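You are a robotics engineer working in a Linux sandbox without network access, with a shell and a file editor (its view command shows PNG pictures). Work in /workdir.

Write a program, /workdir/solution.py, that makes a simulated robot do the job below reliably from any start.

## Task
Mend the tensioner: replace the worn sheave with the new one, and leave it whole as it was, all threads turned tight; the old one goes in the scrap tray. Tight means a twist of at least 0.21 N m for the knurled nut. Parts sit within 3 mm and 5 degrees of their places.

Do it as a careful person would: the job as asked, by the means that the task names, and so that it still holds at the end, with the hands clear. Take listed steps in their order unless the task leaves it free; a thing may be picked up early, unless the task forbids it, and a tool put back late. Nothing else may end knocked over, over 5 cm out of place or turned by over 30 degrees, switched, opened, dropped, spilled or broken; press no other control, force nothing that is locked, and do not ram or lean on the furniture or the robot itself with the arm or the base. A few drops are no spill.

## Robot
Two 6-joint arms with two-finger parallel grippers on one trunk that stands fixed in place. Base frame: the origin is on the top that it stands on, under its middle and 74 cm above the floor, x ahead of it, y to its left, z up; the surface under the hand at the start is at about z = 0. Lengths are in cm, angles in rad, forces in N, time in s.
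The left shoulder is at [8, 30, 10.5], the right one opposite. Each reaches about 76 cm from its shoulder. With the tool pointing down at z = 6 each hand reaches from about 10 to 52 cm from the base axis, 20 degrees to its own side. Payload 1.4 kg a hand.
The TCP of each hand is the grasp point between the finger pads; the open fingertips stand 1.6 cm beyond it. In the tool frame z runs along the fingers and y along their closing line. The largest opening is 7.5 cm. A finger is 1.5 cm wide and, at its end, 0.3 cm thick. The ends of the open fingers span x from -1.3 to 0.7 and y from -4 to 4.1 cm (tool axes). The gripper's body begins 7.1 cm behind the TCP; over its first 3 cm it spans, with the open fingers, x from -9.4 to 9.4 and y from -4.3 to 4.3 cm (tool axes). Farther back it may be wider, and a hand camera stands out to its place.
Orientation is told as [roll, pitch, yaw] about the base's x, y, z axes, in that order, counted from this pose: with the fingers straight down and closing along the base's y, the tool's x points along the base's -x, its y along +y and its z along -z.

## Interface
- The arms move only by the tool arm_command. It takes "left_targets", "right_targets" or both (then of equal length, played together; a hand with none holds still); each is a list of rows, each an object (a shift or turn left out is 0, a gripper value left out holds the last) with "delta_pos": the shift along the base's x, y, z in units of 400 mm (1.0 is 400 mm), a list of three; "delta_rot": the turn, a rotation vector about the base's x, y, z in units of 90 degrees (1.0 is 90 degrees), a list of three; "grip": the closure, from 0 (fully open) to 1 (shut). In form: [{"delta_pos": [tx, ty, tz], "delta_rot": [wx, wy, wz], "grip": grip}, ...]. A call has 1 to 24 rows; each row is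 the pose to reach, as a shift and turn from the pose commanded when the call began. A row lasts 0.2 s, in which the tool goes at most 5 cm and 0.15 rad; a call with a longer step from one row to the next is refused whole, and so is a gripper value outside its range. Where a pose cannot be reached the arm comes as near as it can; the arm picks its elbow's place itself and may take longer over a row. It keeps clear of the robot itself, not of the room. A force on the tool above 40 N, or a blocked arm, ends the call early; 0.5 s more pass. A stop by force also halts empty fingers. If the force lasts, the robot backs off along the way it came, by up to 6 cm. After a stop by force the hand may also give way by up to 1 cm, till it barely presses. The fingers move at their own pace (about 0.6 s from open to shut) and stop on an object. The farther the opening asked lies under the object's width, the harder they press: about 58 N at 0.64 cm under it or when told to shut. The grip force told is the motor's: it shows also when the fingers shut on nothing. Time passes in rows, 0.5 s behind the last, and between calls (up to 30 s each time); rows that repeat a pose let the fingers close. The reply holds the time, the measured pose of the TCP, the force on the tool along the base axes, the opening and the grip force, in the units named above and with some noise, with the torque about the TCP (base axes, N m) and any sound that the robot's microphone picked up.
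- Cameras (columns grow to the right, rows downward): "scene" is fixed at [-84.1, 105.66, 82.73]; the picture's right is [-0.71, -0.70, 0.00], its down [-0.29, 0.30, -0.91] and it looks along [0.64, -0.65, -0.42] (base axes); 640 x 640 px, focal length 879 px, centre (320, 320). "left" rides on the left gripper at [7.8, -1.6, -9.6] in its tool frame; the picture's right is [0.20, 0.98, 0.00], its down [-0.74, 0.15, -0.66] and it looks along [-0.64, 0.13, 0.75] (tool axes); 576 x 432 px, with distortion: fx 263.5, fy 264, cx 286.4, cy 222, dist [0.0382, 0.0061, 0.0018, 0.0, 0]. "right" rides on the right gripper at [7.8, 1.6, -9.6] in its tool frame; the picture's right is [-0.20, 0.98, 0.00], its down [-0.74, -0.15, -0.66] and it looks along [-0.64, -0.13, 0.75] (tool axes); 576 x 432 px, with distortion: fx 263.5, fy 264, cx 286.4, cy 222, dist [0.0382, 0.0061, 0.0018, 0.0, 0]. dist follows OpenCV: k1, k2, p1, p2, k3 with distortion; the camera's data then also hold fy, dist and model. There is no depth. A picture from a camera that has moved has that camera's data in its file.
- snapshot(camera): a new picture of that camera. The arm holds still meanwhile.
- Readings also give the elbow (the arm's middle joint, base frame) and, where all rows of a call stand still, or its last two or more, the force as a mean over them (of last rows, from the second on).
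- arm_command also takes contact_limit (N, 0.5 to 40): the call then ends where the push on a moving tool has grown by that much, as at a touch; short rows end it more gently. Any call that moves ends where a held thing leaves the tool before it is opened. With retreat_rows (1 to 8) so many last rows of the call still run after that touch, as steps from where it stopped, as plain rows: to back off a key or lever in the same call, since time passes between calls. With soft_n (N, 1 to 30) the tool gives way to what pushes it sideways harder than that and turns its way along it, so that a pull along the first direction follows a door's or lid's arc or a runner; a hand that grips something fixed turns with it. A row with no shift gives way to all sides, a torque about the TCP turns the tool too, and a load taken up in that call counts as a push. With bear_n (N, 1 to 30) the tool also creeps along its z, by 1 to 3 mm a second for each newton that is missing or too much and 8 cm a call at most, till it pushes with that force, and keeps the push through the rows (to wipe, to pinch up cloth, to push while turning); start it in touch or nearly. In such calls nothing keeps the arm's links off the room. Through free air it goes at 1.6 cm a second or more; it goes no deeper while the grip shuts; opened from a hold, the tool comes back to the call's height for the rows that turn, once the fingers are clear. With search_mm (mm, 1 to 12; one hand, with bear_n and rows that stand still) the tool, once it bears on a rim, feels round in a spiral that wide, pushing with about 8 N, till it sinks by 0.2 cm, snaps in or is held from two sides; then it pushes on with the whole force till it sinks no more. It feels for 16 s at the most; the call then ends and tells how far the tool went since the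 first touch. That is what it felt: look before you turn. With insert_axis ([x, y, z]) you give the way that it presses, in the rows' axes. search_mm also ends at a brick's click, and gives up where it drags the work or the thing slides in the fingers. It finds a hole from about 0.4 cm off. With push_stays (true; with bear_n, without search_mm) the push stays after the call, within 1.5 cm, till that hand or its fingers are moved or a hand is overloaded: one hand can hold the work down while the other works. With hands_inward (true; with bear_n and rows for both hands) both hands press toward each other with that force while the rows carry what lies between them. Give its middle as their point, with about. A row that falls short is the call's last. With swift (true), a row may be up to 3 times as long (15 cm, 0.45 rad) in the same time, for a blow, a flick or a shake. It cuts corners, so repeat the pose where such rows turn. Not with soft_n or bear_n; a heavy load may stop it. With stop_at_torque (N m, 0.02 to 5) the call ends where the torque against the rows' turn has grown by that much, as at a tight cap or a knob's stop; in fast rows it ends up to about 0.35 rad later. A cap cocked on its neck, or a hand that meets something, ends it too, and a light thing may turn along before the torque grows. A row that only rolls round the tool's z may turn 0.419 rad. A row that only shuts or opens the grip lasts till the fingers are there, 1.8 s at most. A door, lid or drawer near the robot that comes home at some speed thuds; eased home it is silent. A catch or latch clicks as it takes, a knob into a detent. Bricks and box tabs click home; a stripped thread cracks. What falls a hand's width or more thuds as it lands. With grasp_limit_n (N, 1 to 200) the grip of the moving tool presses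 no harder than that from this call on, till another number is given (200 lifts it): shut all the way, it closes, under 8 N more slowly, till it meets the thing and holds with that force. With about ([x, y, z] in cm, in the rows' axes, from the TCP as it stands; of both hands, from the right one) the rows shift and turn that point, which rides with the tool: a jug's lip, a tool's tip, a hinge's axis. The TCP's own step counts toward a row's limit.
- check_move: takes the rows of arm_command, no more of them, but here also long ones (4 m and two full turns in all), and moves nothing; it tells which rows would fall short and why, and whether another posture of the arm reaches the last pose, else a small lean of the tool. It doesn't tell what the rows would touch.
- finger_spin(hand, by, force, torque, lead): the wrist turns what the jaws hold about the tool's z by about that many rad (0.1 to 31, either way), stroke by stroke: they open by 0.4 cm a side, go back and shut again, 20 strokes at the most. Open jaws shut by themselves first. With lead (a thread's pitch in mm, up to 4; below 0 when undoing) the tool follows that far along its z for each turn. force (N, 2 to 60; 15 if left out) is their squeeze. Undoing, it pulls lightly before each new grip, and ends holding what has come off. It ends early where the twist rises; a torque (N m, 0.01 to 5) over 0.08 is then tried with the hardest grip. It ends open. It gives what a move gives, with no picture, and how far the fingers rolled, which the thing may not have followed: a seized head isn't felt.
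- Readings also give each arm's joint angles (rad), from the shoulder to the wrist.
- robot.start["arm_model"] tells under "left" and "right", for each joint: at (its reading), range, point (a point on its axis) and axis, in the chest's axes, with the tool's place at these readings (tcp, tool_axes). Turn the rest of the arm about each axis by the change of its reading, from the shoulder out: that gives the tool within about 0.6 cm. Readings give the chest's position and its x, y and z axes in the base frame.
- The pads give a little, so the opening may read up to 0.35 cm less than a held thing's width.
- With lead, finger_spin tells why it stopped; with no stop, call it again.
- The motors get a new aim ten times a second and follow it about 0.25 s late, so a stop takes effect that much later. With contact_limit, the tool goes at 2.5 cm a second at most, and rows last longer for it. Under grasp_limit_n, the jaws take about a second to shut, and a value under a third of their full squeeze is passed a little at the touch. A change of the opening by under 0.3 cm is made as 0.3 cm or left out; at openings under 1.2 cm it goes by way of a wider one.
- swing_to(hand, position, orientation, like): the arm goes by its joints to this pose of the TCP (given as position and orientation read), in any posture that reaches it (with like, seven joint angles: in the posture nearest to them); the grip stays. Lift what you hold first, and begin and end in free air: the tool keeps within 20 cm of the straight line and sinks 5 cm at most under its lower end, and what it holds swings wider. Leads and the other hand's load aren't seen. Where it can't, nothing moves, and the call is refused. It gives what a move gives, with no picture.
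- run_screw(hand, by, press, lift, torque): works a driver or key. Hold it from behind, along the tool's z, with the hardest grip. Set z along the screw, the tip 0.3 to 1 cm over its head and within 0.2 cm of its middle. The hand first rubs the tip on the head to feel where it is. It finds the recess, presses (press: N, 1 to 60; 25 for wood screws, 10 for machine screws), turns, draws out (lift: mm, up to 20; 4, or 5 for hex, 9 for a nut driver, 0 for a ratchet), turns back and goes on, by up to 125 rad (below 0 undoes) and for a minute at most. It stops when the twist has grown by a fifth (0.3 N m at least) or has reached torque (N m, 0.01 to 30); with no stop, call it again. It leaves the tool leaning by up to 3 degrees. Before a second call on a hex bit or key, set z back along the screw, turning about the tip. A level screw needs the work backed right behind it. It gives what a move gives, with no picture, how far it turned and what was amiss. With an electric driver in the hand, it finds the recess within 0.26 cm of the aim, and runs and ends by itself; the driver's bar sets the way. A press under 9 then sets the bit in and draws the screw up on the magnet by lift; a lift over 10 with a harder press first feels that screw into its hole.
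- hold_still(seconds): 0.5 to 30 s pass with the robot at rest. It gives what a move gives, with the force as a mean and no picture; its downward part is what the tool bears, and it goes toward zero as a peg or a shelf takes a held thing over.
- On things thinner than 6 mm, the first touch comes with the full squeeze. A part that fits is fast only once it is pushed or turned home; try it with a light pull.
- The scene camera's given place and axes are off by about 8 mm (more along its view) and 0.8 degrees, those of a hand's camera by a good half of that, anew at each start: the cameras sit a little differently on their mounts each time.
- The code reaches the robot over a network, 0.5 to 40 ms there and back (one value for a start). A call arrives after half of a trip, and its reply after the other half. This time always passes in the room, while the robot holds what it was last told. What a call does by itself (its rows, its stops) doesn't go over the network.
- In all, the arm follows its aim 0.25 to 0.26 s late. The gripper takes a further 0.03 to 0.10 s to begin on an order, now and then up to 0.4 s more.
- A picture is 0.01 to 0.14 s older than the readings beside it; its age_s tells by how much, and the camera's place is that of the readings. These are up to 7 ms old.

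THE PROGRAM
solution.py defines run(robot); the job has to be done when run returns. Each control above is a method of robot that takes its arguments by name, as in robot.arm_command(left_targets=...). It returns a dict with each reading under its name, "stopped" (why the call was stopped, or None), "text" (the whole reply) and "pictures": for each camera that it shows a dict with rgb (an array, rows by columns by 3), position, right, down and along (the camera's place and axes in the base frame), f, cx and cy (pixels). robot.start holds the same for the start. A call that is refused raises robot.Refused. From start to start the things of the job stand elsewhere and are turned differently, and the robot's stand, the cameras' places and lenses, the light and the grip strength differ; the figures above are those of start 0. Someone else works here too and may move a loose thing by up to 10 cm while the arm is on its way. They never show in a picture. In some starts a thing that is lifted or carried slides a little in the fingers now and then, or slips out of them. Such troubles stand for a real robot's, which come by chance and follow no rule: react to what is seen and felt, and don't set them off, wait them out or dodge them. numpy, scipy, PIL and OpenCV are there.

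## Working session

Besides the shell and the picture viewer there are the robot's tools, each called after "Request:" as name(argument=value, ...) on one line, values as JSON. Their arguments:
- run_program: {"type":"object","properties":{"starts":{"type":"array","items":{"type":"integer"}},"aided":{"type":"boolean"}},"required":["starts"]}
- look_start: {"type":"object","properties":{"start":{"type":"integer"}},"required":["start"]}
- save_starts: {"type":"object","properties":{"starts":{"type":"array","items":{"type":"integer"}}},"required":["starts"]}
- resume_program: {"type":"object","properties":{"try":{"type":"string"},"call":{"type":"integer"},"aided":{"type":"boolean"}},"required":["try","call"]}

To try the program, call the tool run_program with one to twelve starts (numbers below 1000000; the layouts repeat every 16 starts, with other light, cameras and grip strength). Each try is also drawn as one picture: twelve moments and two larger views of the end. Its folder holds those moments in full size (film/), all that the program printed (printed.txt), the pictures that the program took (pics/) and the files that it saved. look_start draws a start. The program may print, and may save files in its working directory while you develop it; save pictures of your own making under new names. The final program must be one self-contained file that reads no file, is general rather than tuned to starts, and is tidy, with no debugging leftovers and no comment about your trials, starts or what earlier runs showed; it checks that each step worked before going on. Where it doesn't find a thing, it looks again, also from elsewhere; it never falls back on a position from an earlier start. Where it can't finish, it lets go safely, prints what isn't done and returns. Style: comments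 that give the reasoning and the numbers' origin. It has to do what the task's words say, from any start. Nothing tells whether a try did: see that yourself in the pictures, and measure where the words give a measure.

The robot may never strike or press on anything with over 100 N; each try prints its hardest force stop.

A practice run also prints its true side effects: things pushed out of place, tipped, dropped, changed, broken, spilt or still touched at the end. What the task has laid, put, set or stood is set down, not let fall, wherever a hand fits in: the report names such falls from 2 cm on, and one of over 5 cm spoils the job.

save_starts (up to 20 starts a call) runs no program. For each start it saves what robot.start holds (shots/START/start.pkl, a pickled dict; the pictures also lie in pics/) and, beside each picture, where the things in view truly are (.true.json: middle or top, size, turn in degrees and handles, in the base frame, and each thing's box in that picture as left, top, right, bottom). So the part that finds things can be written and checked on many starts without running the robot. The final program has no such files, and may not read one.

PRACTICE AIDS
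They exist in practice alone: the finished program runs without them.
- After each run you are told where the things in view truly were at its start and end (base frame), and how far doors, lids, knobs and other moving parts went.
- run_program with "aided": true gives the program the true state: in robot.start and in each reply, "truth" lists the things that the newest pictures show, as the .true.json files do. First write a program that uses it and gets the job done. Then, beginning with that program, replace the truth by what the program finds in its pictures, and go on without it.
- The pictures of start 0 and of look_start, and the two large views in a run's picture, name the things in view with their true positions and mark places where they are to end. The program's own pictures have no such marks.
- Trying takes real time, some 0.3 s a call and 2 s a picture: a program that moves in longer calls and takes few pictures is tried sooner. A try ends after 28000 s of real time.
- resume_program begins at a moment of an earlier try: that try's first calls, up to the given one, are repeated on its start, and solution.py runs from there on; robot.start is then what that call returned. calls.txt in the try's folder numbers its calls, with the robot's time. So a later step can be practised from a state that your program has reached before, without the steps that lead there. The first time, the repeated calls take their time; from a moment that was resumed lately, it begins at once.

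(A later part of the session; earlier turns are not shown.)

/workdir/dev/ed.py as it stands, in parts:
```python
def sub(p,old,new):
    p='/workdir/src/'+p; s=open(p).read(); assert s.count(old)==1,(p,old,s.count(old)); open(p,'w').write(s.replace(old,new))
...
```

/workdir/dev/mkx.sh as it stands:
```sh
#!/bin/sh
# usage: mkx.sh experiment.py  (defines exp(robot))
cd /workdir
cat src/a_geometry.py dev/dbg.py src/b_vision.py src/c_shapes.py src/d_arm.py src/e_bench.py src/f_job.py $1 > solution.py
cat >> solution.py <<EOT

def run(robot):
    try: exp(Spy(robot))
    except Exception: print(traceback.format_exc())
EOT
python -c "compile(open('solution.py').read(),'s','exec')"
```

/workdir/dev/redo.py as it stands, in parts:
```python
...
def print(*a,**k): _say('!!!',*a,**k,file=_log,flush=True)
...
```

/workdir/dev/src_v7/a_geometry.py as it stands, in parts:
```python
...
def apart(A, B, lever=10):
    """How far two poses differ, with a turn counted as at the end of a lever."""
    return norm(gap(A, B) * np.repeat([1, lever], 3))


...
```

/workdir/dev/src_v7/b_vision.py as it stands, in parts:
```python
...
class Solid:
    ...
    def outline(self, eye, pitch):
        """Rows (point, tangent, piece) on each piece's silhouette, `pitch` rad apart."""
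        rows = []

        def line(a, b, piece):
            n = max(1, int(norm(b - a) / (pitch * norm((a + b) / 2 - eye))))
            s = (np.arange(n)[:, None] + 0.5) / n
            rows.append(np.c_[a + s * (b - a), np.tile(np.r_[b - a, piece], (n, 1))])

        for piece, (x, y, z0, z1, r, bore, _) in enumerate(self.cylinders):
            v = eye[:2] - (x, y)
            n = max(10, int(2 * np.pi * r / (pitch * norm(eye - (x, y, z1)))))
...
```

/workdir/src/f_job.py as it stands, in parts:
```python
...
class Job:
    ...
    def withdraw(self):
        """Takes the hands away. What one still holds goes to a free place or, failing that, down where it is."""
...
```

```bash
cd /workdir; sed -n 1,300p src/f_job.py
```

```text
# ---------------------------------------------------------------- the job
# The hand leans outward by one of the first three, and so reaches 40, 45 or 49 cm at that height. The others
# serve in tight places. Beyond -40 degrees the gripper's body would meet the bench, and beyond 42 the camera.
LEANS = np.array([8, 14, 20, 0, -10, -20, 30, -30, -40, 42]) * DEG
SPINS = np.array([0, 30, -30, 60, -60, 90, -90, 15, -15, 45, -45, 75, -75, 105, -105]) * DEG
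PRESS = 0.35        # an aim this far below a touch presses with 4 N
TIGHT = 0.38        # N m over the joints' friction: 0.21 asked, plus four times the reading's noise
PARK, SCRAP, SEAT = 'on the bench', 'in the scrap tray', 'on the tensioner'


def excess(lean):
    """By how much a lean goes beyond what the hand can do over the bench."""
    return lean - np.clip(lean, LEANS.min(), LEANS.max())


class Job:
    def __init__(self, robot):
        self.arms = [Arm(robot, 'right'), Arm(robot, 'left')]
        self.bench = Bench()
        self.todo = ['find the tensioner and its worn sheave', 'replace the sheave']

    # -- getting about
    def rise(self, arm, step=1.5):
        if arm.lowest(arm.pose) < CROSS_Z - 0.7:
            arm.go(arm.aloft(arm.pose), step)

    def rest(self, arm):
        if not arm.resting:
            self.rise(arm)
            arm.cross(arm.outlook(-25 * DEG * arm.inward, 22))
            arm.resting = True

    def travel(self, arm, T, opening=None):
        for other in self.arms:
            if other is not arm:
                self.rest(other)
        arm.resting = False
        self.rise(arm)
        arm.cross(T, opening)

    def settle(self, arm, wanted, tolerance, *free):
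        """Brings the hand to the pose that `wanted` gives, which may change with each picture."""
        for _ in range(4):
            for _ in range(4):      # friction swallows the first corrections
                if arm.off(wanted()) > 0.7 * tolerance:
                    arm.steer(wanted())
                if norm(gap(arm.read, arm.aim)[:3]) > 1.5:      # in free air it lags by under half of that
                    arm.send([arm.read])
                    raise Mishap('something blocks the hand')
            self.watch(arm, *free)
            if arm.off(wanted()) < tolerance:
                return
        if arm.off(wanted()) > 0.5:
            raise Mishap('the hand does not get to its place')

    def watch(self, arm, *free):
        """Looks, and makes sure that the held part and the free things are where they should be."""
        before = [thing.pose for thing in free]
        self.bench.look(arm, *free)
        if arm.held and arm.opening < arm.held.kind.width - 0.8:
            raise Mishap(f'the {arm.held.name} has left the fingers')
        for thing, pose in zip(free, before):
            if not thing.mounted and not thing.seen:
                thing.lose(pose, fallen=True)       # it may have been knocked over
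            if thing.pose is None or not thing.mounted and apart(pose, thing.pose, 4) > 2:
                raise Mishap(f'the {thing.name} is not where it was')

    # -- finding things
    def outlooks(self, arm):
        """Views that cover all that a hand reaches, the middle of the bench first."""
        return [arm.outlook(heading * DEG * arm.inward, radius)
                for heading, radius in ((68, 16), (28, 16), (-12, 16), (-50, 16), (-20, 28), (20, 28), (55, 28))]

    def outlook_on(self, arm, point, short):
        """A view from `short` cm before a point."""
        heading = np.clip(arm.heading(point) * arm.inward, -80 * DEG, 72 * DEG) * arm.inward     # short of the mast
        return arm.outlook(heading, np.clip(arm.radius(point) - short, 16, 33))

    def find_tensioner(self, arm):
        """Gives the hand's position as seen from the tensioner, and as read."""
        near = [self.outlook_on(arm, self.bench.plate.pose[:, 3], short) for short in (8, 14) if self.bench.things]
        for T in near + self.outlooks(arm):
            self.travel(arm, T, 7.5)
            seen = self.bench.spot_tensioner(arm)
            arm.fit_mount()
            if seen is not None:
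                return seen, arm.read[:2, 3]
        raise Mishap('the tensioner is nowhere to be seen')

    def survey(self):
        """Finds the tensioner and its worn sheave, and learns each arm's errors on it while looking round."""
        bench = self.bench
        self.find_tensioner(self.arms[0])
        bench.anchor(*zip(*[self.find_tensioner(arm) for arm in self.arms]))
        sheaves = [t for stack in bench.stacks for t in stack[::2]]
        brown = np.zeros(len(sheaves))
        for arm in self.arms[::-1]:
            for T in [self.outlook_on(arm, bench.plate.pose[:, 3], short) for short in (16, 8)] + self.outlooks(arm)[:4]:
                self.travel(arm, T)
                self.glance(arm)
                brown += bench.brownness(arm, sheaves)
        DBG.note('brown', brown)
        if brown.max() < 10:
            raise Mishap('no sheave looks worn')
        worn = sheaves[brown.argmax()]
        worn.name, worn.kind = 'worn sheave', WORN
        return True

    def glance(self, arm):
        self.bench.look(arm)
        self.bench.note_bare(arm)

    def search(self, thing):
        """Looks for a missing thing: round its last place, then everywhere, nearest first."""
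        views = [(arm, T) for arm in self.arms for T in self.outlooks(arm)]
        if thing.last is not None:
            point = thing.last[:, 3]
            views.sort(key=lambda view: norm(view[1][:2, 3] - point[:2]))
            for arm, short in product(self.nearest(point), (8, 16, 0)):
                if thing.pose is None:
                    self.peer(arm, self.outlook_on(arm, point, short), thing)
        for view in views:
            if thing.pose is None:
                thing.last = None
                self.peer(*view, thing)
        if thing.pose is None:
            thing.lose(None, fallen=True)
            raise Mishap(f'the {thing.name} is nowhere to be seen')
        return True

    def peer(self, arm, T, thing):
        """Looks for the thing from a pose. A drawing on the leaflet would seem to move when the camera does."""
        self.travel(arm, T, None if arm.held else 7.5)
        self.glance(arm)
        if thing.pose is not None:
            first = thing.pose
            arm.cross(arm.outlook(arm.heading(T[:, 3]), arm.radius(T[:, 3]) + (5 if arm.radius(T[:, 3]) < 22 else -5)))
            self.bench.look(arm, thing)
            if thing.pose is not None and norm(gap(first, thing.pose)[:3]) > 2.5:
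                thing.lose(first)

    # -- planning
    def nearest(self, *points):
        return sorted(self.arms, key=lambda arm: max(map(arm.radius, points)))

    def has_room(self, arm, thing, stance, grip, opening):
        """Whether the hand can come straight down to its grip on the thing, and go up again, clear of all else."""
        hand, skin = stance @ grip, hand_skin(opening)
        if any(apart(hand, pose) < 3 for pose in arm.barred):
            return False
        leaflet = max(self.bench.plate.pose[0, 3] + LEAFLET, hand[0, 3] + 6)        # its foot; it leans back
        fingers, bulk = apply(hand, skin[skin[:, 2] > -7]), apply(hand, skin[skin[:, 2] <= -7])
        # The fingers are known to the millimetre; the bulk behind them and the motor, a block 9.4 across, are not.
        for piece, radius, room in ((fingers, 0, 0.15), (bulk, 0, 1), ([arm.wrist(hand)], 4.7, 1)):
            points = np.concatenate([piece + dz * UP for dz in (0, 2, 5)])
            if ((points[:, 0] - points[:, 2] / 2).max() + radius > leaflet or ROBOT.distance(points).min() < radius + 0.5
                    or self.bench.clearance(points, thing).min() < radius + room):
                return False
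        # A steep lean is needed near the bench only.
        lift = min(CROSS_Z - thing.kind.bottom(stance), 6 if -hand[2, 2] < np.cos(25 * DEG) else CROSS_Z)
        return arm.reaches(hand) and arm.reaches(raised(hand, lift))

    def stances(self, arm, thing, grip, pose, any_yaw=False):
        """Turnings of the thing, put at a pose, in which the hand has room with this grip."""
        straight = arm.heading(pose[:, 3]) - yaw_of(pose @ grip)
        for yaw in straight + SPINS if any_yaw or thing.kind.round else [0]:
            turned = moved(pose, np.r_[0, 0, 0, yaw * UP])
            if self.has_room(arm, thing, turned, grip, thing.kind.opening):
                yield turned

    def holds(self, arm, kind, pose, plain):
        """Stances and grips for a part at a pose, the best first: all, or only the `plain` ones."""
        turned = [facing(pose, arm.heading(pose[:, 3]) + spin) for spin in SPINS] if kind.round else [pose]
        # The bar can be taken from either side and, at a pinch, off its middle.
        shifts = [[np.eye(4)]] if kind.round else [[at(x, 0, 0, yaw) for yaw in (0, np.pi)] for x in (0, 3, -3)]
        for sides, rank in product(shifts[:1] if plain else shifts, range(3 if plain else len(LEANS))):
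            for stance, side in product(turned, sides):
                # A part that is not upright is taken leaning so that the hand can turn it up as far as may be.
                roll = np.arctan2(stance[2, 0], stance[2, 2])
                quarters = int(wrap(roll + 45 * DEG) // (90 * DEG))
                leans = sorted(LEANS, key=lambda lean: abs(excess(wrap(lean - quarters * 90 * DEG))))
                if abs(stance[2, 1]) < 0.6:     # else one finger would have to get under it
                    yield stance, side @ kind.grip(leans[rank], quarters)

    def way(self, thing, start, goal):
        """An arm, grip and stance to take the thing at `start` such that it can be put at `goal`, if one is given."""
        kind = thing.kind
        floor = kind.bottom(start)
        for arm in self.nearest(start[:, 3], (start if goal is None else goal)[:, 3]):
            for stance, grip in self.holds(arm, kind, start, goal is not None):
                points = apply(grip, hand_skin(kind.opening))
                if (kind.solid.distance(points).min() > 0.1 and apply(stance, points)[:, 2].min() > floor + 0.1
                        and self.has_room(arm, thing, stance, grip, kind.opening)
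                        and (goal is None or next(self.stances(arm, thing, grip, goal), None) is not None)):
                    return arm, grip, stance
        return None

    def parking(self, arm, thing, grip, goal):
        """A free place on the bench from which the held thing can go on to `goal`; as nearly upright as the hand gets it."""
        bench, kind = self.bench, thing.kind
        closing, fingers = grip[:3, 1], grip[:3, 2]
        lean = np.arctan2(fingers @ np.cross(closing, UP), -fingers[2])
        attitude = frame(turn(excess(lean) * closing))
        attitude[2, 3] = -kind.bottom(attitude)
        room = 8 if excess(lean) else 3.5       # a part that is left to tip over has to be taken leaning again
        # Near its seat, but such that a push of 10 cm leaves it in reach and clear of the robot and the leaflet.
        spots = GROUND[::4, ::4][bench.bare[::4, ::4]]
        radius, mast, seat = (np.linalg.norm(spots - point, axis=1) for point in (arm.foot, 0, thing.seat[:2, 3]))
        cramped = np.maximum([21 - radius, radius - 36, 20 - mast, spots[:, 0] - thing.seat[0, 3], abs(spots[:, 1]) - 48], 0)
        for x, y in spots[np.argsort(seat + 5 * cramped.sum(0))]:
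            if bench.clearance(np.array([(x, y, 0.6)]), thing)[0] < kind.half.min() + room:
                continue
            for pose in self.stances(arm, thing, grip, at(x, y) @ attitude, any_yaw=True):
                skin = apply(pose, kind.solid.skin)
                if (bench.clearance(skin, thing).min() > room and ROBOT.distance(skin).min() > 1.5
                        and ROBOT.distance(apply(pose @ grip, hand_skin(0))).min() > 3
                        and bench.is_bare(kind, upright(pose)) and self.way(thing, at(x, y, 0, yaw_of(pose)), goal)):
                    return pose
                if kind.round:
                    break
        raise Mishap(f'there is no room for the {thing.name}')

    # -- taking
    def approach(self, arm, thing, grip, opening):
        """Brings the hand to 2.2 cm above a pose in the thing's frame."""
        self.travel(arm, arm.aloft(thing.pose @ grip), opening)
        if arm.lowest(thing.pose @ grip) + 6 < CROSS_Z:
            arm.go(raised(thing.pose @ grip, 6))
        self.watch(arm, thing)
        self.settle(arm, lambda: raised(thing.pose @ grip, 2.2), 0.25, thing)

    def take(self, thing, arm, grip, stance):
        thing.pose = stance
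        self.approach(arm, thing, grip, thing.kind.opening)
        self.settle(arm, lambda: thing.pose @ grip, 0.15, thing)
        if thing.kind is NUT and thing.mounted:
            self.unscrew(arm, thing, grip)
        else:
            self.shut(arm, thing)
        # The closing fingers have centred and squared the part.
        pose = inv(arm.pose) @ thing.pose
        square = inv(grip)
        square[[0, 2], 3] = pose[[0, 2], 3]
        thing.pose, thing.mounted, thing.fallen, arm.held = square, False, False, thing
        self.rise(arm, 0.6)
        self.watch(arm)

    def shut(self, arm, thing):
        arm.grip(0)
        if abs(arm.opening - thing.kind.width + 0.1) > 0.45:
            arm.grip(thing.kind.opening)
            raise Mishap(f'the fingers missed the {thing.name}')

    def shoves(self, thing):
        """Ways to get a part that no grip fits into the open with the shut fingertips, the best first: an arm,
        the hand's pose in the part's frame, and the stroke. They push from behind or else drag it by its top."""
        kind, axis = thing.kind, thing.pose[:3, 2] * (1, 1, 0)
        skin, middle = apply(thing.pose, kind.solid.skin), apply(thing.pose, kind.height / 2 * UP)
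        top = skin[np.linalg.norm(skin - middle, axis=1) < kind.half.min() + 0.8, 2].max()
        near_top = skin[skin[:, 2] > top - 0.8] - middle

        def crowding(way):
            points = np.concatenate([skin + s * way + 0.3 * UP for s in (1, 2, 3, 4)])
            return np.exp(-np.minimum(self.bench.clearance(points, thing), ROBOT.distance(points))).sum()

        if norm(axis) > 0.85:       # on edge: it tips over, at best onto its underside
            ways = [-axis / norm(axis), axis / norm(axis)]
        else:
            ways = sorted((turn(yaw * DEG * UP)[:, 0] for yaw in range(0, 360, 30)), key=crowding)[:4]
        for behind, way, arm, lean, spin in product((1, 0), ways, self.nearest(middle), LEANS, SPINS):
            # The tips are 1.2 wide and taper, so 1.5 behind the part they come down clear of it.
            back = behind * (1.5 - (near_top @ way)[abs(near_top @ np.cross(way, UP)) < 2].min())
            hand = arm.over(at(*middle - back * way, arm.heading(middle) + spin) @ kind.grip(lean), top - 0.6 * behind)
            if all(self.has_room(arm, thing, at(*s * way) @ thing.pose, inv(thing.pose) @ hand, 0) for s in (0, 2, 4)):
                yield arm, inv(thing.pose) @ arm.over(hand, top), 4 * way

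    def shove(self, thing):
        plan = None if thing.mounted else next(self.shoves(thing), None)
        if plan is None:
            raise Mishap(f'no hand can get at the {thing.name}')
        arm, grip, stroke = plan
        DBG.note('drag', stroke, grip[:3, 3], (thing.pose @ grip)[:3, 2], arm.spin(thing.pose @ grip) / DEG)
        self.approach(arm, thing, grip, 0)
        top = arm.lowest(thing.pose @ grip)
        arm.go(raised(thing.pose @ grip, 1), 0.5)
        self.sink(arm, top - 0.2, top + 0.3)
        arm.line(raised(arm.aim, -PRESS))
        arm.barred.append(arm.pose)     # if the part stays, the next shove is another
        thing.lose(at(*stroke) @ thing.pose, fallen=True)
        arm.line(at(*stroke) @ arm.aim, 0.4)

    # -- putting
    def holding(self, arm, pose):
        """The hand's pose that has the held part at a pose."""
        return pose @ inv(arm.held.pose)

    def lower(self, arm, z):
        """Aims the held part straight down at a height, looks, and gives the height that it has come to."""
        arm.steer(raised(arm.pose, z - (arm.pose @ arm.held.pose)[2, 3]), 0.3)
        self.watch(arm)
```

```bash
cd /workdir; sed -n 300,600p src/f_job.py; cat dev/final.py
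```

```text
        self.watch(arm)
        return (arm.pose @ arm.held.pose)[2, 3]

    def let_go(self, arm, mounted):
        thing = arm.held
        arm.send([arm.read])        # a pressing hand would spring down as it opens
        arm.grip(thing.kind.opening)
        thing.pose, thing.mounted, arm.held = arm.pose @ thing.pose, mounted, None

    def set_down(self, arm, goal, floor, *free):
        """Puts the held part on the bench or, with that among the free things, in the tray."""
        thing = arm.held

        def above(dz):
            return lambda: arm.over(self.holding(arm, goal()), floor + dz)

        self.travel(arm, arm.aloft(above(0)()))
        arm.go(above(6)())
        self.watch(arm, *free)
        self.settle(arm, above(4), 0.4, *free)
        if not free and self.bench.clearance(apply(goal(), thing.kind.solid.skin), thing).min() < 1.5:
            raise Mishap(f'the place for the {thing.name} is no longer free')
        self.settle(arm, above(1.2), 0.3)
        self.sink(arm, floor - 0.8, floor + 0.8)
        DBG.note('touch at', arm.lowest(arm.pose) - floor, arm.pose[:2, 3])
        if arm.lowest(arm.pose) > floor + 0.6:
            raise Mishap(f'something is under the {thing.name}')
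        self.let_go(arm, False)
        if tilt_of(goal()) < 5 * DEG:
            thing.pose = at_height(upright(thing.pose), floor)
            arm.go(raised(arm.pose, 4.5), 0.7)
            self.watch(arm, thing)
        else:
            DBG.note('turned to', tilt_of(goal()) / DEG)
            thing.lose(thing.pose, fallen=True)
            self.rise(arm, 0.7)

    def wiggle(self, arm):
        """Feels round with the pressed part: 0.45 cm outdoes the joints' friction and a miss of 0.15."""
        centre = arm.aim
        radii = 0.45 * np.minimum(np.arange(2, 24) / 16, 1)
        arm.send([moved(centre, np.r_[r * np.cos(0.9 * k), r * np.sin(0.9 * k), 0, 0, 0, 1.2 * DEG * np.sin(2.1 * k)])
                  for k, r in enumerate(radii)] + [centre] * 2)
        self.watch(arm)
        return (arm.pose @ arm.held.pose)[2, 3]

    def sink(self, arm, z, top):
        """Lowers the hand or its part to a height, unless it touches below `top`: after a step of 0.2 cm that the
        hand hardly follows it presses with under 4 N, and a spacer swings in the fingers only from 6 N on."""
        arm.line(raised(arm.aim, -0.7), 0.35)       # takes up the joints' friction
        for _ in range(int((arm.lowest(arm.pose) - z) / 0.2) + 6):
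            before = arm.read[2, 3]
            if arm.lowest(arm.pose) < z or before - arm.aim[2, 3] > 1:      # down, or blocked with 10 N
                break
            arm.send([raised(arm.aim, -0.2)])
            if before - arm.read[2, 3] < 0.07 and arm.lowest(arm.pose) < top:
                break

    def enter(self, arm, seat):
        """Gets the held part onto its post. The bores leave 0.11 cm, less than the joints' friction, which
        however repeats: so after a miss the same dip is made again, shifted by what it missed. If that
        fails too, the dips search round, first along the camera's view, in which it sees least well."""
        rim = arm.held.kind.rim
        depth = 0.16 if arm.held.kind is NUT else 0.4        # a nut's thread begins 0.3 inside
        if rim < STUD_TOP:
            self.settle(arm, lambda: self.holding(arm, at_height(seat, STUD_TOP + 0.7)), 0.2)
        self.settle(arm, lambda: self.holding(arm, at_height(seat, rim + 1)), 0.08)
        for x, y in 0.13 * np.array([(0, 0), (1, 0), (-1, 0), (0, 1), (0, -1), (2, 0), (-2, 0), (0, 0)]):
            above = arm.aim
            self.sink(arm, rim - depth - 0.1, rim + 0.3)
            self.watch(arm)
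            if (arm.pose @ arm.held.pose)[2, 3] < rim - depth:
                return
            miss = gap(arm.pose @ arm.held.pose, seat @ at(x, y)) * (1, 1, 0, 1, 1, 1)
            DBG.note('missed by', miss)
            arm.line(moved(above, miss), 0.4)
            self.watch(arm)
        raise Mishap(f'the {arm.held.name} does not go on its post')

    def mount(self, arm, seat):
        thing, home = arm.held, seat[2, 3]
        self.travel(arm, self.holding(arm, at_height(seat, CROSS_Z)))
        self.watch(arm)
        self.enter(arm, seat)
        if thing.kind is NUT:
            self.screw_on(arm, thing)
        else:
            z = self.lower(arm, home - PRESS)
            for _ in range(3):
                if z > home + 0.2:
                    self.lower(arm, home - PRESS)
                    z = self.wiggle(arm)
            if z > home + 0.2:
                raise Mishap(f'the {thing.name} sticks on its post')
            self.let_go(arm, True)
            thing.pose = seat
        arm.go(raised(arm.pose, 3), 0.7)
        self.watch(arm, thing)
        if not thing.seen or abs(thing.pose[2, 3] - home) > 0.2:
            raise Mishap(f'the {thing.name} is not down on its seat')
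        thing.pose = thing.seat

    # -- the nuts
    def round_nut(self, arm, nut, grip, spin, dz=0.):
        """The hand's pose on the nut, turned about the stud. The hand leans, so the wrist alone can't do this."""
        return at(*nut.seat[:2, 3], nut.pose[2, 3] + dz, arm.heading(nut.seat[:, 3]) + spin) @ grip

    def span(self, arm, nut, grip):
        """How far to either side the hand can turn the nut, even at the stud's top."""
        dz = STUD_TOP + 0.4 - nut.pose[2, 3]
        for span in np.array([92, 80, 65, 50]) * DEG:
            if all(arm.reaches(self.round_nut(arm, nut, grip, side * span, dz)) for side in (-1, 1)):
                return span
        return 35 * DEG

    def stroke(self, arm, nut, grip, end, dz, **options):
        """Turns the hand about the stud: swiftly, unless it is to stop at a torque."""
        start, step = arm.spin(arm.pose), (8 if options else 16) * DEG
        spins = np.linspace(start, end, int(abs(end - start) / step) + 2)[1:]
        aims = [arm.as_read(self.round_nut(arm, nut, grip, spin, dz)) for spin in spins]
        return arm.send(aims + aims[-1:], **options or {'swift': True})

    def regrip(self, arm, nut, grip, spin, sag):
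        """Takes the nut anew at another spin. Gives the sag, by which strokes have to be aimed too high."""
        if arm.opening < NUT.opening - 0.5:
            arm.grip(NUT.opening)
        self.stroke(arm, nut, grip, spin, sag)
        low = self.round_nut(arm, nut, grip, spin)[2, 3] - arm.pose[2, 3]
        if abs(low) > 0.15:
            sag = np.clip(sag + low, -0.3, 1.)
            arm.go(self.round_nut(arm, nut, grip, spin, sag))
        self.shut(arm, nut)
        return sag

    def unscrew(self, arm, nut, grip):
        """Ends with the freed nut in the fingers. Its thread is 6 turns of 0.125 cm long."""
        span, sag = self.span(arm, nut, grip), 0.2
        self.stroke(arm, nut, grip, -span / 2, sag)
        self.watch(arm)
        for _ in range(int(9 * np.pi / span)):
            sag = self.regrip(arm, nut, grip, -span, sag)
            if nut.pose[2, 3] < NUT_Z + 0.5:
                self.stroke(arm, nut, grip, span, sag)
            else:
                # A nut that is pressed jams at the thread's end, so the last turns lift a little.
                # Then a pull of 9 N tells whether it is off.
                z = arm.pose[2, 3]
                self.stroke(arm, nut, grip, span, sag + 0.2, stop_at_torque=0.3)
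                spin = arm.spin(arm.pose)
                arm.go(self.round_nut(arm, nut, grip, spin, sag + 0.9), 0.25)
                if arm.pose[2, 3] > z + 0.4:
                    nut.pose = upright(arm.pose @ inv(grip))
                    return
                arm.go(self.round_nut(arm, nut, grip, spin, sag))
            self.watch(arm, nut)
            DBG.note('nut z', nut.pose[2, 3])
        arm.grip(NUT.opening)
        raise Mishap(f'the {nut.name} does not come off')

    def screw_on(self, arm, nut):
        """Runs the held nut, which sits on the stud's end, down and tightens it. Ends with open fingers."""
        grip, held = NUT.grip(np.arccos(-arm.pose[2, 2])), inv(nut.pose)
        held = at(0, 0, 0, -yaw_of(held)) @ held
        nut.pose, nut.mounted, arm.held = at_height(nut.seat, (arm.pose @ nut.pose)[2, 3]), True, None
        span, sag, friction = self.span(arm, nut, grip), 0.2, []
        self.stroke(arm, nut, held, -span, -0.3, stop_at_torque=0.3)
        for _ in range(int(10 * np.pi / span)):
            self.watch(arm, nut)
            DBG.note('nut z', nut.pose[2, 3], arm.torque)
            sag = self.regrip(arm, nut, grip, span, sag)
            left = nut.pose[2, 3] - NUT_Z
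            press = 0.45 if left > 0.55 else 0.1        # till the thread has surely caught
            if self.stroke(arm, nut, grip, -span, sag - press, **{'stop_at_torque': 0.15} if left < 0.2 else {}):
                friction.append(abs(arm.torque))
                continue
            self.watch(arm, nut)
            if nut.pose[2, 3] < NUT_Z + 0.15 and self.tighten(arm, nut, grip, sag, np.median(friction or [0.1])):
                arm.go(self.round_nut(arm, nut, grip, arm.spin(arm.pose), sag))
                arm.grip(NUT.opening)
                return
        arm.grip(NUT.opening)
        raise Mishap(f'the {nut.name} does not run down')

    def tighten(self, arm, nut, grip, sag, friction):
        """The twist grows by 0.08 N m in 3 degrees, and the fingers would slip at 0.75."""
        self.regrip(arm, nut, grip, 20 * DEG, sag)
        twists = [0]
        for spin in np.arange(17, -20, -3) * DEG:
            arm.send([arm.as_read(self.round_nut(arm, nut, grip, spin, sag))] * 2)
            twists.append(arm.torque - friction)
            DBG.note('twist', arm.torque, friction)
            if np.mean(twists[-2:]) > TIGHT:
                return True
        return np.mean(twists[-5:]) > 0.28      # weak fingers slip sooner; five readings leave less doubt

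    # -- whole moves
    def goal(self, thing, place):
        return at_height(self.bench.tray.pose, TRAY_FLOOR) if place is SCRAP else thing.seat

    def carry(self, thing, place):
        """One leg of a part's way. Tells whether it has arrived; if no one hand can do it, it is put down between them."""
        bench = self.bench
        arm = next((arm for arm in self.arms if arm.held is thing), None)
        for missing in [thing] + [bench.tray] * (place is SCRAP):
            if missing.pose is None:
                self.search(missing)
        goal = self.goal(thing, place)
        # A part that has fallen, or is still in hand after a mishap, may sit askew, so it is put down and taken anew.
        onward = place is not PARK and not thing.fallen and (arm is None or place is SCRAP)
        if arm is None:
            way = onward and self.way(thing, thing.pose, goal)
            if not way:
                onward, way = False, self.way(thing, thing.pose, None)
            if not way:
                if place is SCRAP and TRAY.margin((inv(goal) @ thing.pose)[None, :2, 3])[0] < -WORN.radius:
                    print('The worn sheave has fallen into the tray and is left as it lies.')
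                    return True
                self.shove(thing)
                return False
            arm = way[0]
            self.take(thing, *way)
        grip = inv(thing.pose)
        stance = next(self.stances(arm, thing, grip, goal), None) if onward else None
        if stance is None:
            spot = self.parking(arm, thing, grip, goal)
            self.set_down(arm, lambda: spot, 0)
            return place is PARK and not thing.fallen
        if place is SEAT:
            self.mount(arm, stance)
        else:
            self.set_down(arm, lambda: at(*bench.tray.pose[:2, 3], TRAY_FLOOR, yaw_of(stance)), TRAY_FLOOR, bench.tray)
        return True

    def persist(self, step, *args):
        """Repeats a step until it tells that it is done. A part that has tumbled may need a dozen legs and looks."""
        for arm in self.arms:
            arm.barred = []
        for _ in range(16):
            try:
                if step(*args):
                    return
            except Mishap as mishap:
                print(f'Trying again: {mishap}.')
                self.recover()
        raise Mishap(f'it did not work to {self.todo[0]}')

    def recover(self):
        for arm in self.arms:
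            if arm.lowest(arm.pose) < 5:        # something unseen may be in the way, so the next try goes otherwise
                arm.barred.append(arm.pose)
            if arm.held and arm.opening < arm.held.kind.width - 0.8:
                arm.held.lose(upright(arm.pose @ arm.held.pose), fallen=True)
                arm.held = None

    def mend(self):
        bench = self.bench
        self.persist(self.survey)
        # Nothing is taken apart before all that the job needs is found.
        self.todo[0] = 'find the new sheave and the scrap tray'
        self.persist(lambda: self.search(bench.new) and self.search(bench.tray))
        stack, worn = next((stack, t) for stack in bench.stacks for t in stack if t.kind is WORN)
        bench.new.seat = worn.seat
        above = bench.nuts + [bench.bar] + stack[:stack.index(worn):-1]
        steps = [(t, PARK) for t in above] + [(worn, SCRAP)] + [(t, SEAT) for t in [bench.new] + above[::-1]]
        self.steps(steps)

    def steps(self, steps):
        while steps:
            self.todo = [f'put the {thing.name} {place}' for thing, place in steps]
            DBG.step(self, steps)
            self.persist(self.carry, *steps.pop(0))

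    def withdraw(self):
        """Takes the hands away. What one still holds goes to a free place or, failing that, down where it is."""
        for arm in self.arms:
            with suppress(Mishap):
                if arm.held:
                    spot = self.parking(arm, arm.held, inv(arm.held.pose), None)
                    self.set_down(arm, lambda: spot, 0)
            with suppress(Mishap):
                if arm.held:
                    self.sink(arm, -0.8, CROSS_Z)
                    self.let_go(arm, False)
            with suppress(Mishap):
                self.rest(arm)


def run(robot):
    job = Job(robot)
    try:
        job.mend()
    except Mishap as mishap:
        print(f'Given up: {mishap}. Not done: {"; ".join(job.todo)}.')
    finally:
        job.withdraw()
import re,sys
P='/workdir/src/'
parts=[open(P+n).read().strip('\n') for n in ('a_geometry.py','b_vision.py','c_shapes.py','d_arm.py','e_bench.py','f_job.py')]
s=open(P+'0_doc.txt').read()+'\n\n\n'.join(parts)+'\n'
s=''.join(l for l in s.splitlines(True) if not l.lstrip().startswith('DBG.'))
old='''        self.steps(steps)

    def steps(self, steps):
'''
assert old in s
s=s.replace(old,'')
assert 'DBG' not in s
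compile(s,'s','exec')
open(sys.argv[1] if len(sys.argv)>1 else '/workdir/solution.py','w').write(s)
print(len(s.splitlines()),'lines, longest',max(map(len,s.splitlines())))
```

```bash
cd /workdir; cat dev/ed.py; python - <<'E'
exec(open('/workdir/dev/ed.py').read())
sub(B,'''`pitch` rad apart."""
        rows = []
''','''`pitch` rad apart."""
        rows = [np.zeros((0, 7))]
''')
sub(F,'''    except Mishap as mishap:
        print(f'Given up: {mishap}. Not done: {"; ".join(job.todo)}.')
    finally:
        job.withdraw()
''','''    except Exception as trouble:        # whatever it is, the hands have to let go and get clear
        print(f'Given up: {trouble}. Not done: {"; ".join(job.todo)}.')
    job.withdraw()
''')
E
tail -12 src/f_job.py; grep -n "np.zeros((0, 7))" src/b_vision.py; sh dev/ctx.sh 2>/dev/null | head -5; grep -n "DROP" -A12 runs/043_start40030/log.txt | head -60; ls runs/043_start40030/pics | tail -4
```

```text
def sub(p,old,new):
    p='/workdir/src/'+p; s=open(p).read(); assert s.count(old)==1,(p,old,s.count(old)); open(p,'w').write(s.replace(old,new))
def between(p,a,b,new):
    p='/workdir/src/'+p; s=open(p).read(); i=s.index(a); j=s.index(b,i); open(p,'w').write(s[:i]+new+s[j:])
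A,B,C,D,E,F='a_geometry.py b_vision.py c_shapes.py d_arm.py e_bench.py f_job.py'.split()
                    self.let_go(arm, False)
            with suppress(Mishap):
                self.rest(arm)


def run(robot):
    job = Job(robot)
    try:
        job.mend()
    except Exception as trouble:        # whatever it is, the hands have to let go and get clear
        print(f'Given up: {trouble}. Not done: {"; ".join(job.todo)}.')
    job.withdraw()
93:        rows = [np.zeros((0, 7))]
312:DROP tie bar [30.2  13.61 12.17] 4
313-   [249] t=371.4 l pos [30.4  15.68 14.15] spin -55 lag [ 0.15 -0.2  -0.07] [-0.3  0.1 -0.1] F [ 1.4 -0.7  1. ] w 3.83 0.0   
314-   [250] t=372.3 l pos [30.39 15.67 14.15] spin -55 lag [ 0.14 -0.21 -0.07] [-0.3  0.1 -0.1] F [ 1.3 -0.9  1.1] w 0.0 38.2   
315-!!! Trying again: dropped on purpose.
316-   [251] t=375.2 l pos [23.29 19.51 15.03] spin 0 lag [-0.13 -0.08  0.03] [-0.3  0.6 -0.7] F [ 0.2  0.4 -0.9] w 7.47 0.1   
317-      truth: sheave [30.5, 15.5, 6.3] y-90.0 t1; shaft spacer [30.5, 15.5, 8.0] y-90.0 t1; tie bar [27.4, 13.9, 7.0] y-72.0 t1
318-  look 69 [252] l pos [23.3  19.45 15.01] surprise [-0.03 -0.02 -0.01] [-0.1  0.  -0.2] sd 0.04 241/288 | new sheave 25/25 [20.86 35.46  0.  ] | scrap tray 40/41 [ 30.81 -19.16  -0.  ] yaw 96.3 | right nut 34/37 [17.94 10.03 -0.  ] | left nut 36/36 [29.97 28.   -0.  ]
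319-  spot tie bar [31.69 13.08  0.05] -> [31.87 13.61  0.2 ] yaw 109 tilt 24 5/5
320-  spot tie bar [30.44 16.19  0.05] -> [30.6  15.66  0.26] yaw 114 tilt 35 13/21
321-  spot tie bar [33.9   6.68  0.05] -> [32.97  6.32 -0.31] yaw 119 tilt 25 7/7
322-  spot tie bar [30.5 13.5  1.5] -> [27.55 14.07  6.03] yaw 110 tilt 6 79/82
323-  spot tie bar [30.31 13.42  1.55] -> [27.49 14.06  6.12] yaw 109 tilt 5 78/82
324-  spot tie bar [30.69 13.58  1.55] -> [28.3  15.22  3.52] yaw 113 tilt 28 42/58
298_right.json
298_right.png
300_right.json
300_right.png
```

```bash
cd /workdir; sed -n 312,2000p runs/043_start40030/log.txt | grep -v "^  spot" | cut -c1-260 | head -60; grep -c "spot tie" runs/043_start40030/log.txt; cat dev/drops.py
```

```text
DROP tie bar [30.2  13.61 12.17] 4
   [249] t=371.4 l pos [30.4  15.68 14.15] spin -55 lag [ 0.15 -0.2  -0.07] [-0.3  0.1 -0.1] F [ 1.4 -0.7  1. ] w 3.83 0.0   
   [250] t=372.3 l pos [30.39 15.67 14.15] spin -55 lag [ 0.14 -0.21 -0.07] [-0.3  0.1 -0.1] F [ 1.3 -0.9  1.1] w 0.0 38.2   
!!! Trying again: dropped on purpose.
   [251] t=375.2 l pos [23.29 19.51 15.03] spin 0 lag [-0.13 -0.08  0.03] [-0.3  0.6 -0.7] F [ 0.2  0.4 -0.9] w 7.47 0.1   
      truth: sheave [30.5, 15.5, 6.3] y-90.0 t1; shaft spacer [30.5, 15.5, 8.0] y-90.0 t1; tie bar [27.4, 13.9, 7.0] y-72.0 t1
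  look 69 [252] l pos [23.3  19.45 15.01] surprise [-0.03 -0.02 -0.01] [-0.1  0.  -0.2] sd 0.04 241/288 | new sheave 25/25 [20.86 35.46  0.  ] | scrap tray 40/41 [ 30.81 -19.16  -0.  ] yaw 96.3 | right nut 34/37 [17.94 10.03 -0.  ] | left nut 36/36 [29.97 28. 
   [253] t=383.6 l pos [27.46 17.11 14.93] spin 0 lag [-0.26  0.11 -0.06] [-0.3  0.4 -0.1] F [-2.2  0.9 -1.7] w 7.47 0.1   
  look 70 [254] l pos [27.47 17.06 14.94] surprise [-0.   -0.05  0.02] [-0.1  0.  -0.1] sd 0.04 256/270 | tie bar 97/104 [27.27 13.99  6.44] tilt 1 yaw 108.8 | scrap tray 47/47 [ 30.71 -19.09  -0.  ] yaw 96.9 | right nut 8/8 [17.97 10.06 -0.  ] | left nut 36/3
   [255] t=394.1 l pos [26.25 39.28 15.02] spin 0 lag [ 0.31 -0.03  0.02] [ 0.4 -0.3 -0.2] F [ 1.1 -0.2 -0.9] w 7.47 0.1   
   [256] t=399.5 r pos [28.52  6.41 14.07] spin 44 lag [ 0.2  -0.19  0.14] [-0.  -0.5 -0.6] F [-4.6 -6.2 -3.9] w 4.6 0.1   
   [257] t=400.6 r pos [28.75 10.33 14.06] spin 48 lag [ 0.21 -0.15  0.24] [ 0.1 -0.4 -0.5] F [3.8 4.3 3.1] w 4.6 0.0   
  look 71 [258] r pos [28.86 10.29 14.08] surprise [ 0.11 -0.09 -0.04] [-0.2 -0.1 -0.2] sd 0.04 140/148 | tie bar 110/116 [27.29 14.09  6.42] tilt 1 yaw 108.6 | new sheave 32/39 [20.93 35.34  0.  ] | right nut 17/20 [18.07  9.93 -0.  ] | left nut 1/1 [30.12 27
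   [259] t=410.7 r pos [28.41 10.51  9.93] spin 48 lag [ 0.02 -0.02 -0.4 ] [-0.2  0.5  0. ] F [2.5 0.9 0.1] w 4.6 0.0   
   [260] t=411.6 r pos [28.5  10.51 10.5 ] spin 48 lag [ 0.05 -0.03 -0.41] [-0.2  0.6  0.3] F [2.1 3.6 0.4] w 4.6 0.0   
  look 72 [261] r pos [28.43 10.55 10.58] surprise [ 0.   -0.05  0.02] [-0.1  0.1 -0.1] sd 0.03 206/217 | tie bar 120/126 [27.31 14.14  6.42] tilt 1 yaw 108.6 | new sheave 26/28 [20.98 35.38  0.  ] | right nut 43/43 [17.94 10.06 -0.  ]
   [262] t=420.5 r pos [28.53 10.51  8.28] spin 48 lag [ 0.03  0.   -0.33] [-0.3  0.3  0.3] F [1.7 1.2 0.8] w 4.6 0.1   
  look 73 [263] r pos [28.43 10.55  8.37] surprise [-0.02  0.    0.03] [ 0.   0.1 -0.1] sd 0.03 227/263 | tie bar 113/119 [27.31 14.16  6.4 ] tilt 1 yaw 108.7 | new sheave 10/10 [21.14 35.37  0.  ] | right nut 43/45 [17.91 10.05 -0.  ]
!!! Traceback (most recent call last):
  File "solution.py", line 1728, in run
    try: exp(Spy(robot))
         ~~~^^^^^^^^^^^^
  File "solution.py", line 1722, in exp
    try: job.mend(); _say('done',st['n'])
         ~~~~~~~~^^
  File "solution.py", line 1666, in mend
    self.steps(steps)
    ~~~~~~~~~~^^^^^^^
  File "solution.py", line 1672, in steps
    self.persist(self.carry, *steps.pop(0))
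    ~~~~~~~~~~~~^^^^^^^^^^^^^^^^^^^^^^^^^^^
  File "solution.py", line 1706, in brought
    persist(step,thing,place)
    ~~~~~~~^^^^^^^^^^^^^^^^^^
  File "solution.py", line 1641, in persist
    if step(*args):
       ~~~~^^^^^^^
  File "solution.py", line 1622, in carry
    self.take(thing, *way)
    ~~~~~~~~~^^^^^^^^^^^^^
  File "solution.py", line 1337, in take
    self.settle(arm, lambda: thing.pose @ grip, 0.15, thing)
    ~~~~~~~~~~~^^^^^^^^^^^^^^^^^^^^^^^^^^^^^^^^^^^^^^^^^^^^^
  File "solution.py", line 1152, in settle
    self.watch(arm, *free)
    ~~~~~~~~~~^^^^^^^^^^^^
  File "solution.py", line 1161, in watch
    self.bench.look(arm, *free)
    ~~~~~~~~~~~~~~~^^^^^^^^^^^^
  File "solution.py", line 980, in look
    self.spot(arm, t, b if t.seen else None)
    ~~~~~~~~~^^^^^^^^^^^^^^^^^^^^^^^^^^^^^^^
  File "solution.py", line 1060, in spot
    other = self.fit_alone(arm, thing, place @ tumble, 2 * thing.loose)
  File "solution.py", line 993, in fit_alone
    fit(arm.view, arm.pose, np.eye(6) * 1e-8, arm.mount, [body] + others + arm.hand_bodies(), WIDE[1:])
    ~~~^^^^^^^^^^^^^^^^^^^^^^^^^^^^^^^^^^^^^^^^^^^^^^^^^^^^^^^^^^^^^^^^^^^^^^^^^^^^^^^^^^^^^^^^^^^^^^^^
  File "solution.py", line 444, in fit
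    edges = Edges(view, [b.in_camera(tool, mount) for b in bodies], wanted)
  File "solution.py", line 367, in __init__
434
P_DROP,MAX_DROPS,KINDS=0.45,4,(NUT,SPACER,BAR,SHEAVE,WORN)
def print(*a,**k): _say('!!!',*a,**k,file=_log,flush=True)
def exp(robot):
    seed=int(os.getcwd().split('start')[-1]); rng=np.random.default_rng(seed)
    job=Job(robot); travel=job.travel; persist=job.persist; st=dict(n=0,armed=False)
    def brought(step,thing=None,place=None):
        if thing is None: return persist(step)
        p=P_DROP*(0.4 if thing.kind in (SHEAVE,WORN) else 1)
        st['armed']=thing.kind in KINDS and st['n']<MAX_DROPS and rng.random()<p
        persist(step,thing,place)
    def travelled(arm,T,opening=None):
        if arm.held and st['armed']:
            st['armed']=False; st['n']+=1; thing=arm.held
            a=arm.pose; x=gap(a,T); d=rng.uniform(0,min(12,norm(x[:3])))
            mid=moved(a,x*d/norm(x[:3]))
            az=rng.uniform(0,6.28); ang=rng.uniform(0,(30 if thing.kind in (NUT,SPACER) else 12))*DEG
            tip=moved(mid,np.r_[0,0,0,ang*np.cos(az),ang*np.sin(az),0])
            tip=arm.over(tip,CROSS_Z)
            arm.go(tip if arm.reaches(tip) else mid)
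            on=moved(arm.aim,np.r_[x[:3]/norm(x[:3])*2,0,0,0])
            _p('DROP',thing.name,(arm.pose@thing.pose)[:3,3],round(ang/DEG))
            arm.send([on],thing.kind.width+0.8); arm.grip(0)
            raise Mishap('dropped on purpose')
        travel(arm,T,opening)
    job.travel,job.persist=travelled,brought
    try: job.mend(); _say('done',st['n'])
    except Mishap as m: print('Given up',m); _say('given up',m,st['n'])
    job.withdraw()
    _p('END real',round(time.time()-DBG.t0),'cpu',round(time.process_time()))
```

```bash
cd /workdir; sh dev/mkx.sh dev/drops.py; python -c "import ast;ast.parse(open('solution.py').read())"
```

```text
(no output)
```

Request:
run_program(starts=[40030,40037], aided=true)

```text
start 40030: the program ran to its end; ended at 1796 s after 1033 calls; force stops 0; side effects: none; picture: runs/044_start40030/film.png
truly, at the start (base frame, cm): sheave middle [30.5, 15.5, 3.0], turned -90.0 degrees; sheave middle [30.5, 4.5, 3.0], turned -90.0 degrees; sheave middle [30.5, 15.5, 6.3], turned -90.0 degrees; shaft spacer middle [30.5, 15.5, 8.0], turned -90.0 degrees; sheave middle [21.3, 35.4, 1.2], turned -24.0 degrees; shaft spacer middle [30.5, 4.5, 8.0], turned -90.0 degrees; tie bar middle [30.5, 10.0, 9.0], turned -90.0 degrees; knurled nut middle [30.5, 15.5, 10.2], turned -90.0 degrees; knurled nut middle [30.5, 4.5, 10.2], turned -90.0 degrees; worn sheave middle [30.5, 4.5, 6.3], turned -90.0 degrees; scrap top [30.4, -18.9, 0.4], turned -84.0 degrees; scrap tray middle [30.4, -18.9, 1.6], turned -84.0 degrees; tensioner leaflet middle [56.0, 20.1, 13.3], turned -83.0 degrees; repair clipboard middle [63.0, -38.0, 0.6], turned -99.0 degrees
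truly, at the end (base frame, cm): sheave middle [30.5, 15.5, 3.0], turned -90.0 degrees; sheave middle [30.5, 4.5, 3.0], turned -90.0 degrees; sheave middle [30.5, 15.5, 6.3], turned -90.0 degrees; shaft spacer middle [30.5, 15.5, 8.0], turned -81.0 degrees; sheave middle [30.5, 4.5, 6.3], turned -158.0 degrees; shaft spacer middle [30.5, 4.6, 8.0], turned -80.0 degrees; tie bar middle [30.5, 9.9, 9.0], turned -90.0 degrees; knurled nut middle [30.5, 15.5, 10.2], turned -82.0 degrees; knurled nut middle [30.5, 4.5, 10.2], turned 177.0 degrees; worn sheave middle [30.3, -18.9, 1.6], turned -134.0 degrees; scrap top [30.4, -18.9, 0.4], turned -84.0 degrees; scrap tray middle [30.4, -18.9, 1.6], turned -84.0 degrees; tensioner leaflet middle [56.0, 20.1, 13.3], turned -83.0 degrees; repair clipboard middle [63.0, -38.0, 0.6], turned -99.0 degrees
done 4

start 40037: the program ran to its end; ended at 788 s after 325 calls; force stops 0; side effects: none; picture: runs/044_start40037/film.png
truly, at the start (base frame, cm): sheave middle [30.5, 10.5, 3.0], turned -90.0 degrees; sheave middle [30.5, -0.5, 3.0], turned -90.0 degrees; sheave middle [30.5, 10.5, 6.3], turned -90.0 degrees; shaft spacer middle [30.5, 10.5, 8.0], turned -90.0 degrees; sheave middle [25.7, 25.6, 1.2], turned 142.0 degrees; shaft spacer middle [30.5, -0.5, 8.0], turned -90.0 degrees; tie bar middle [30.5, 5.0, 9.0], turned -90.0 degrees; knurled nut middle [30.5, 10.5, 10.2], turned -90.0 degrees; knurled nut middle [30.5, -0.5, 10.2], turned -90.0 degrees; worn sheave middle [30.5, -0.5, 6.3], turned -90.0 degrees; scrap tray middle [23.2, -23.8, 1.6], turned -76.0 degrees; tensioner leaflet middle [54.4, 2.7, 13.3], turned -108.0 degrees; repair clipboard middle [63.0, -43.0, 0.6], turned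 -99.0 degrees; sheave grease tin middle [68.0, 50.0, 3.8], turned -131.0 degrees
truly, at the end (base frame, cm): sheave middle [30.5, 10.5, 3.0], turned -90.0 degrees; sheave middle [30.5, -0.5, 3.0], turned -90.0 degrees; sheave middle [30.5, 10.5, 6.3], turned -90.0 degrees; shaft spacer middle [30.5, 10.5, 8.0], turned -91.0 degrees; sheave middle [25.7, 25.6, 1.2], turned 142.0 degrees; shaft spacer middle [30.5, -0.5, 8.0], turned -89.0 degrees; tie bar middle [30.5, 5.0, 9.0], turned -90.0 degrees; knurled nut middle [4.0, 5.0, 0.7], turned -58.0 degrees; knurled nut middle [19.5, -0.1, 0.7], turned -144.0 degrees; worn sheave middle [30.5, -0.5, 6.3], turned -89.0 degrees; scrap top [23.2, -23.8, 0.4], turned -76.0 degrees; scrap tray middle [23.2, -23.8, 1.6], turned -76.0 degrees; sheave grease tin middle [68.0, 50.0, 3.8], turned -131.0 degrees; repair clipboard middle [63.0, -43.0, 0.6], turned -99.0 degrees
given up it did not work to put the left nut on the bench 2
```

```bash
cd /workdir; python dev/final.py; cp solution.py dev/solution_v8.py; rm -rf dev/src_v8; cp -r src dev/src_v8; grep -n "DBG\|truth\|open(" solution.py; python -m pyflakes solution.py 2>&1 | head
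```

```text
1618 lines, longest 127
python3.13: No module named pyflakes
```

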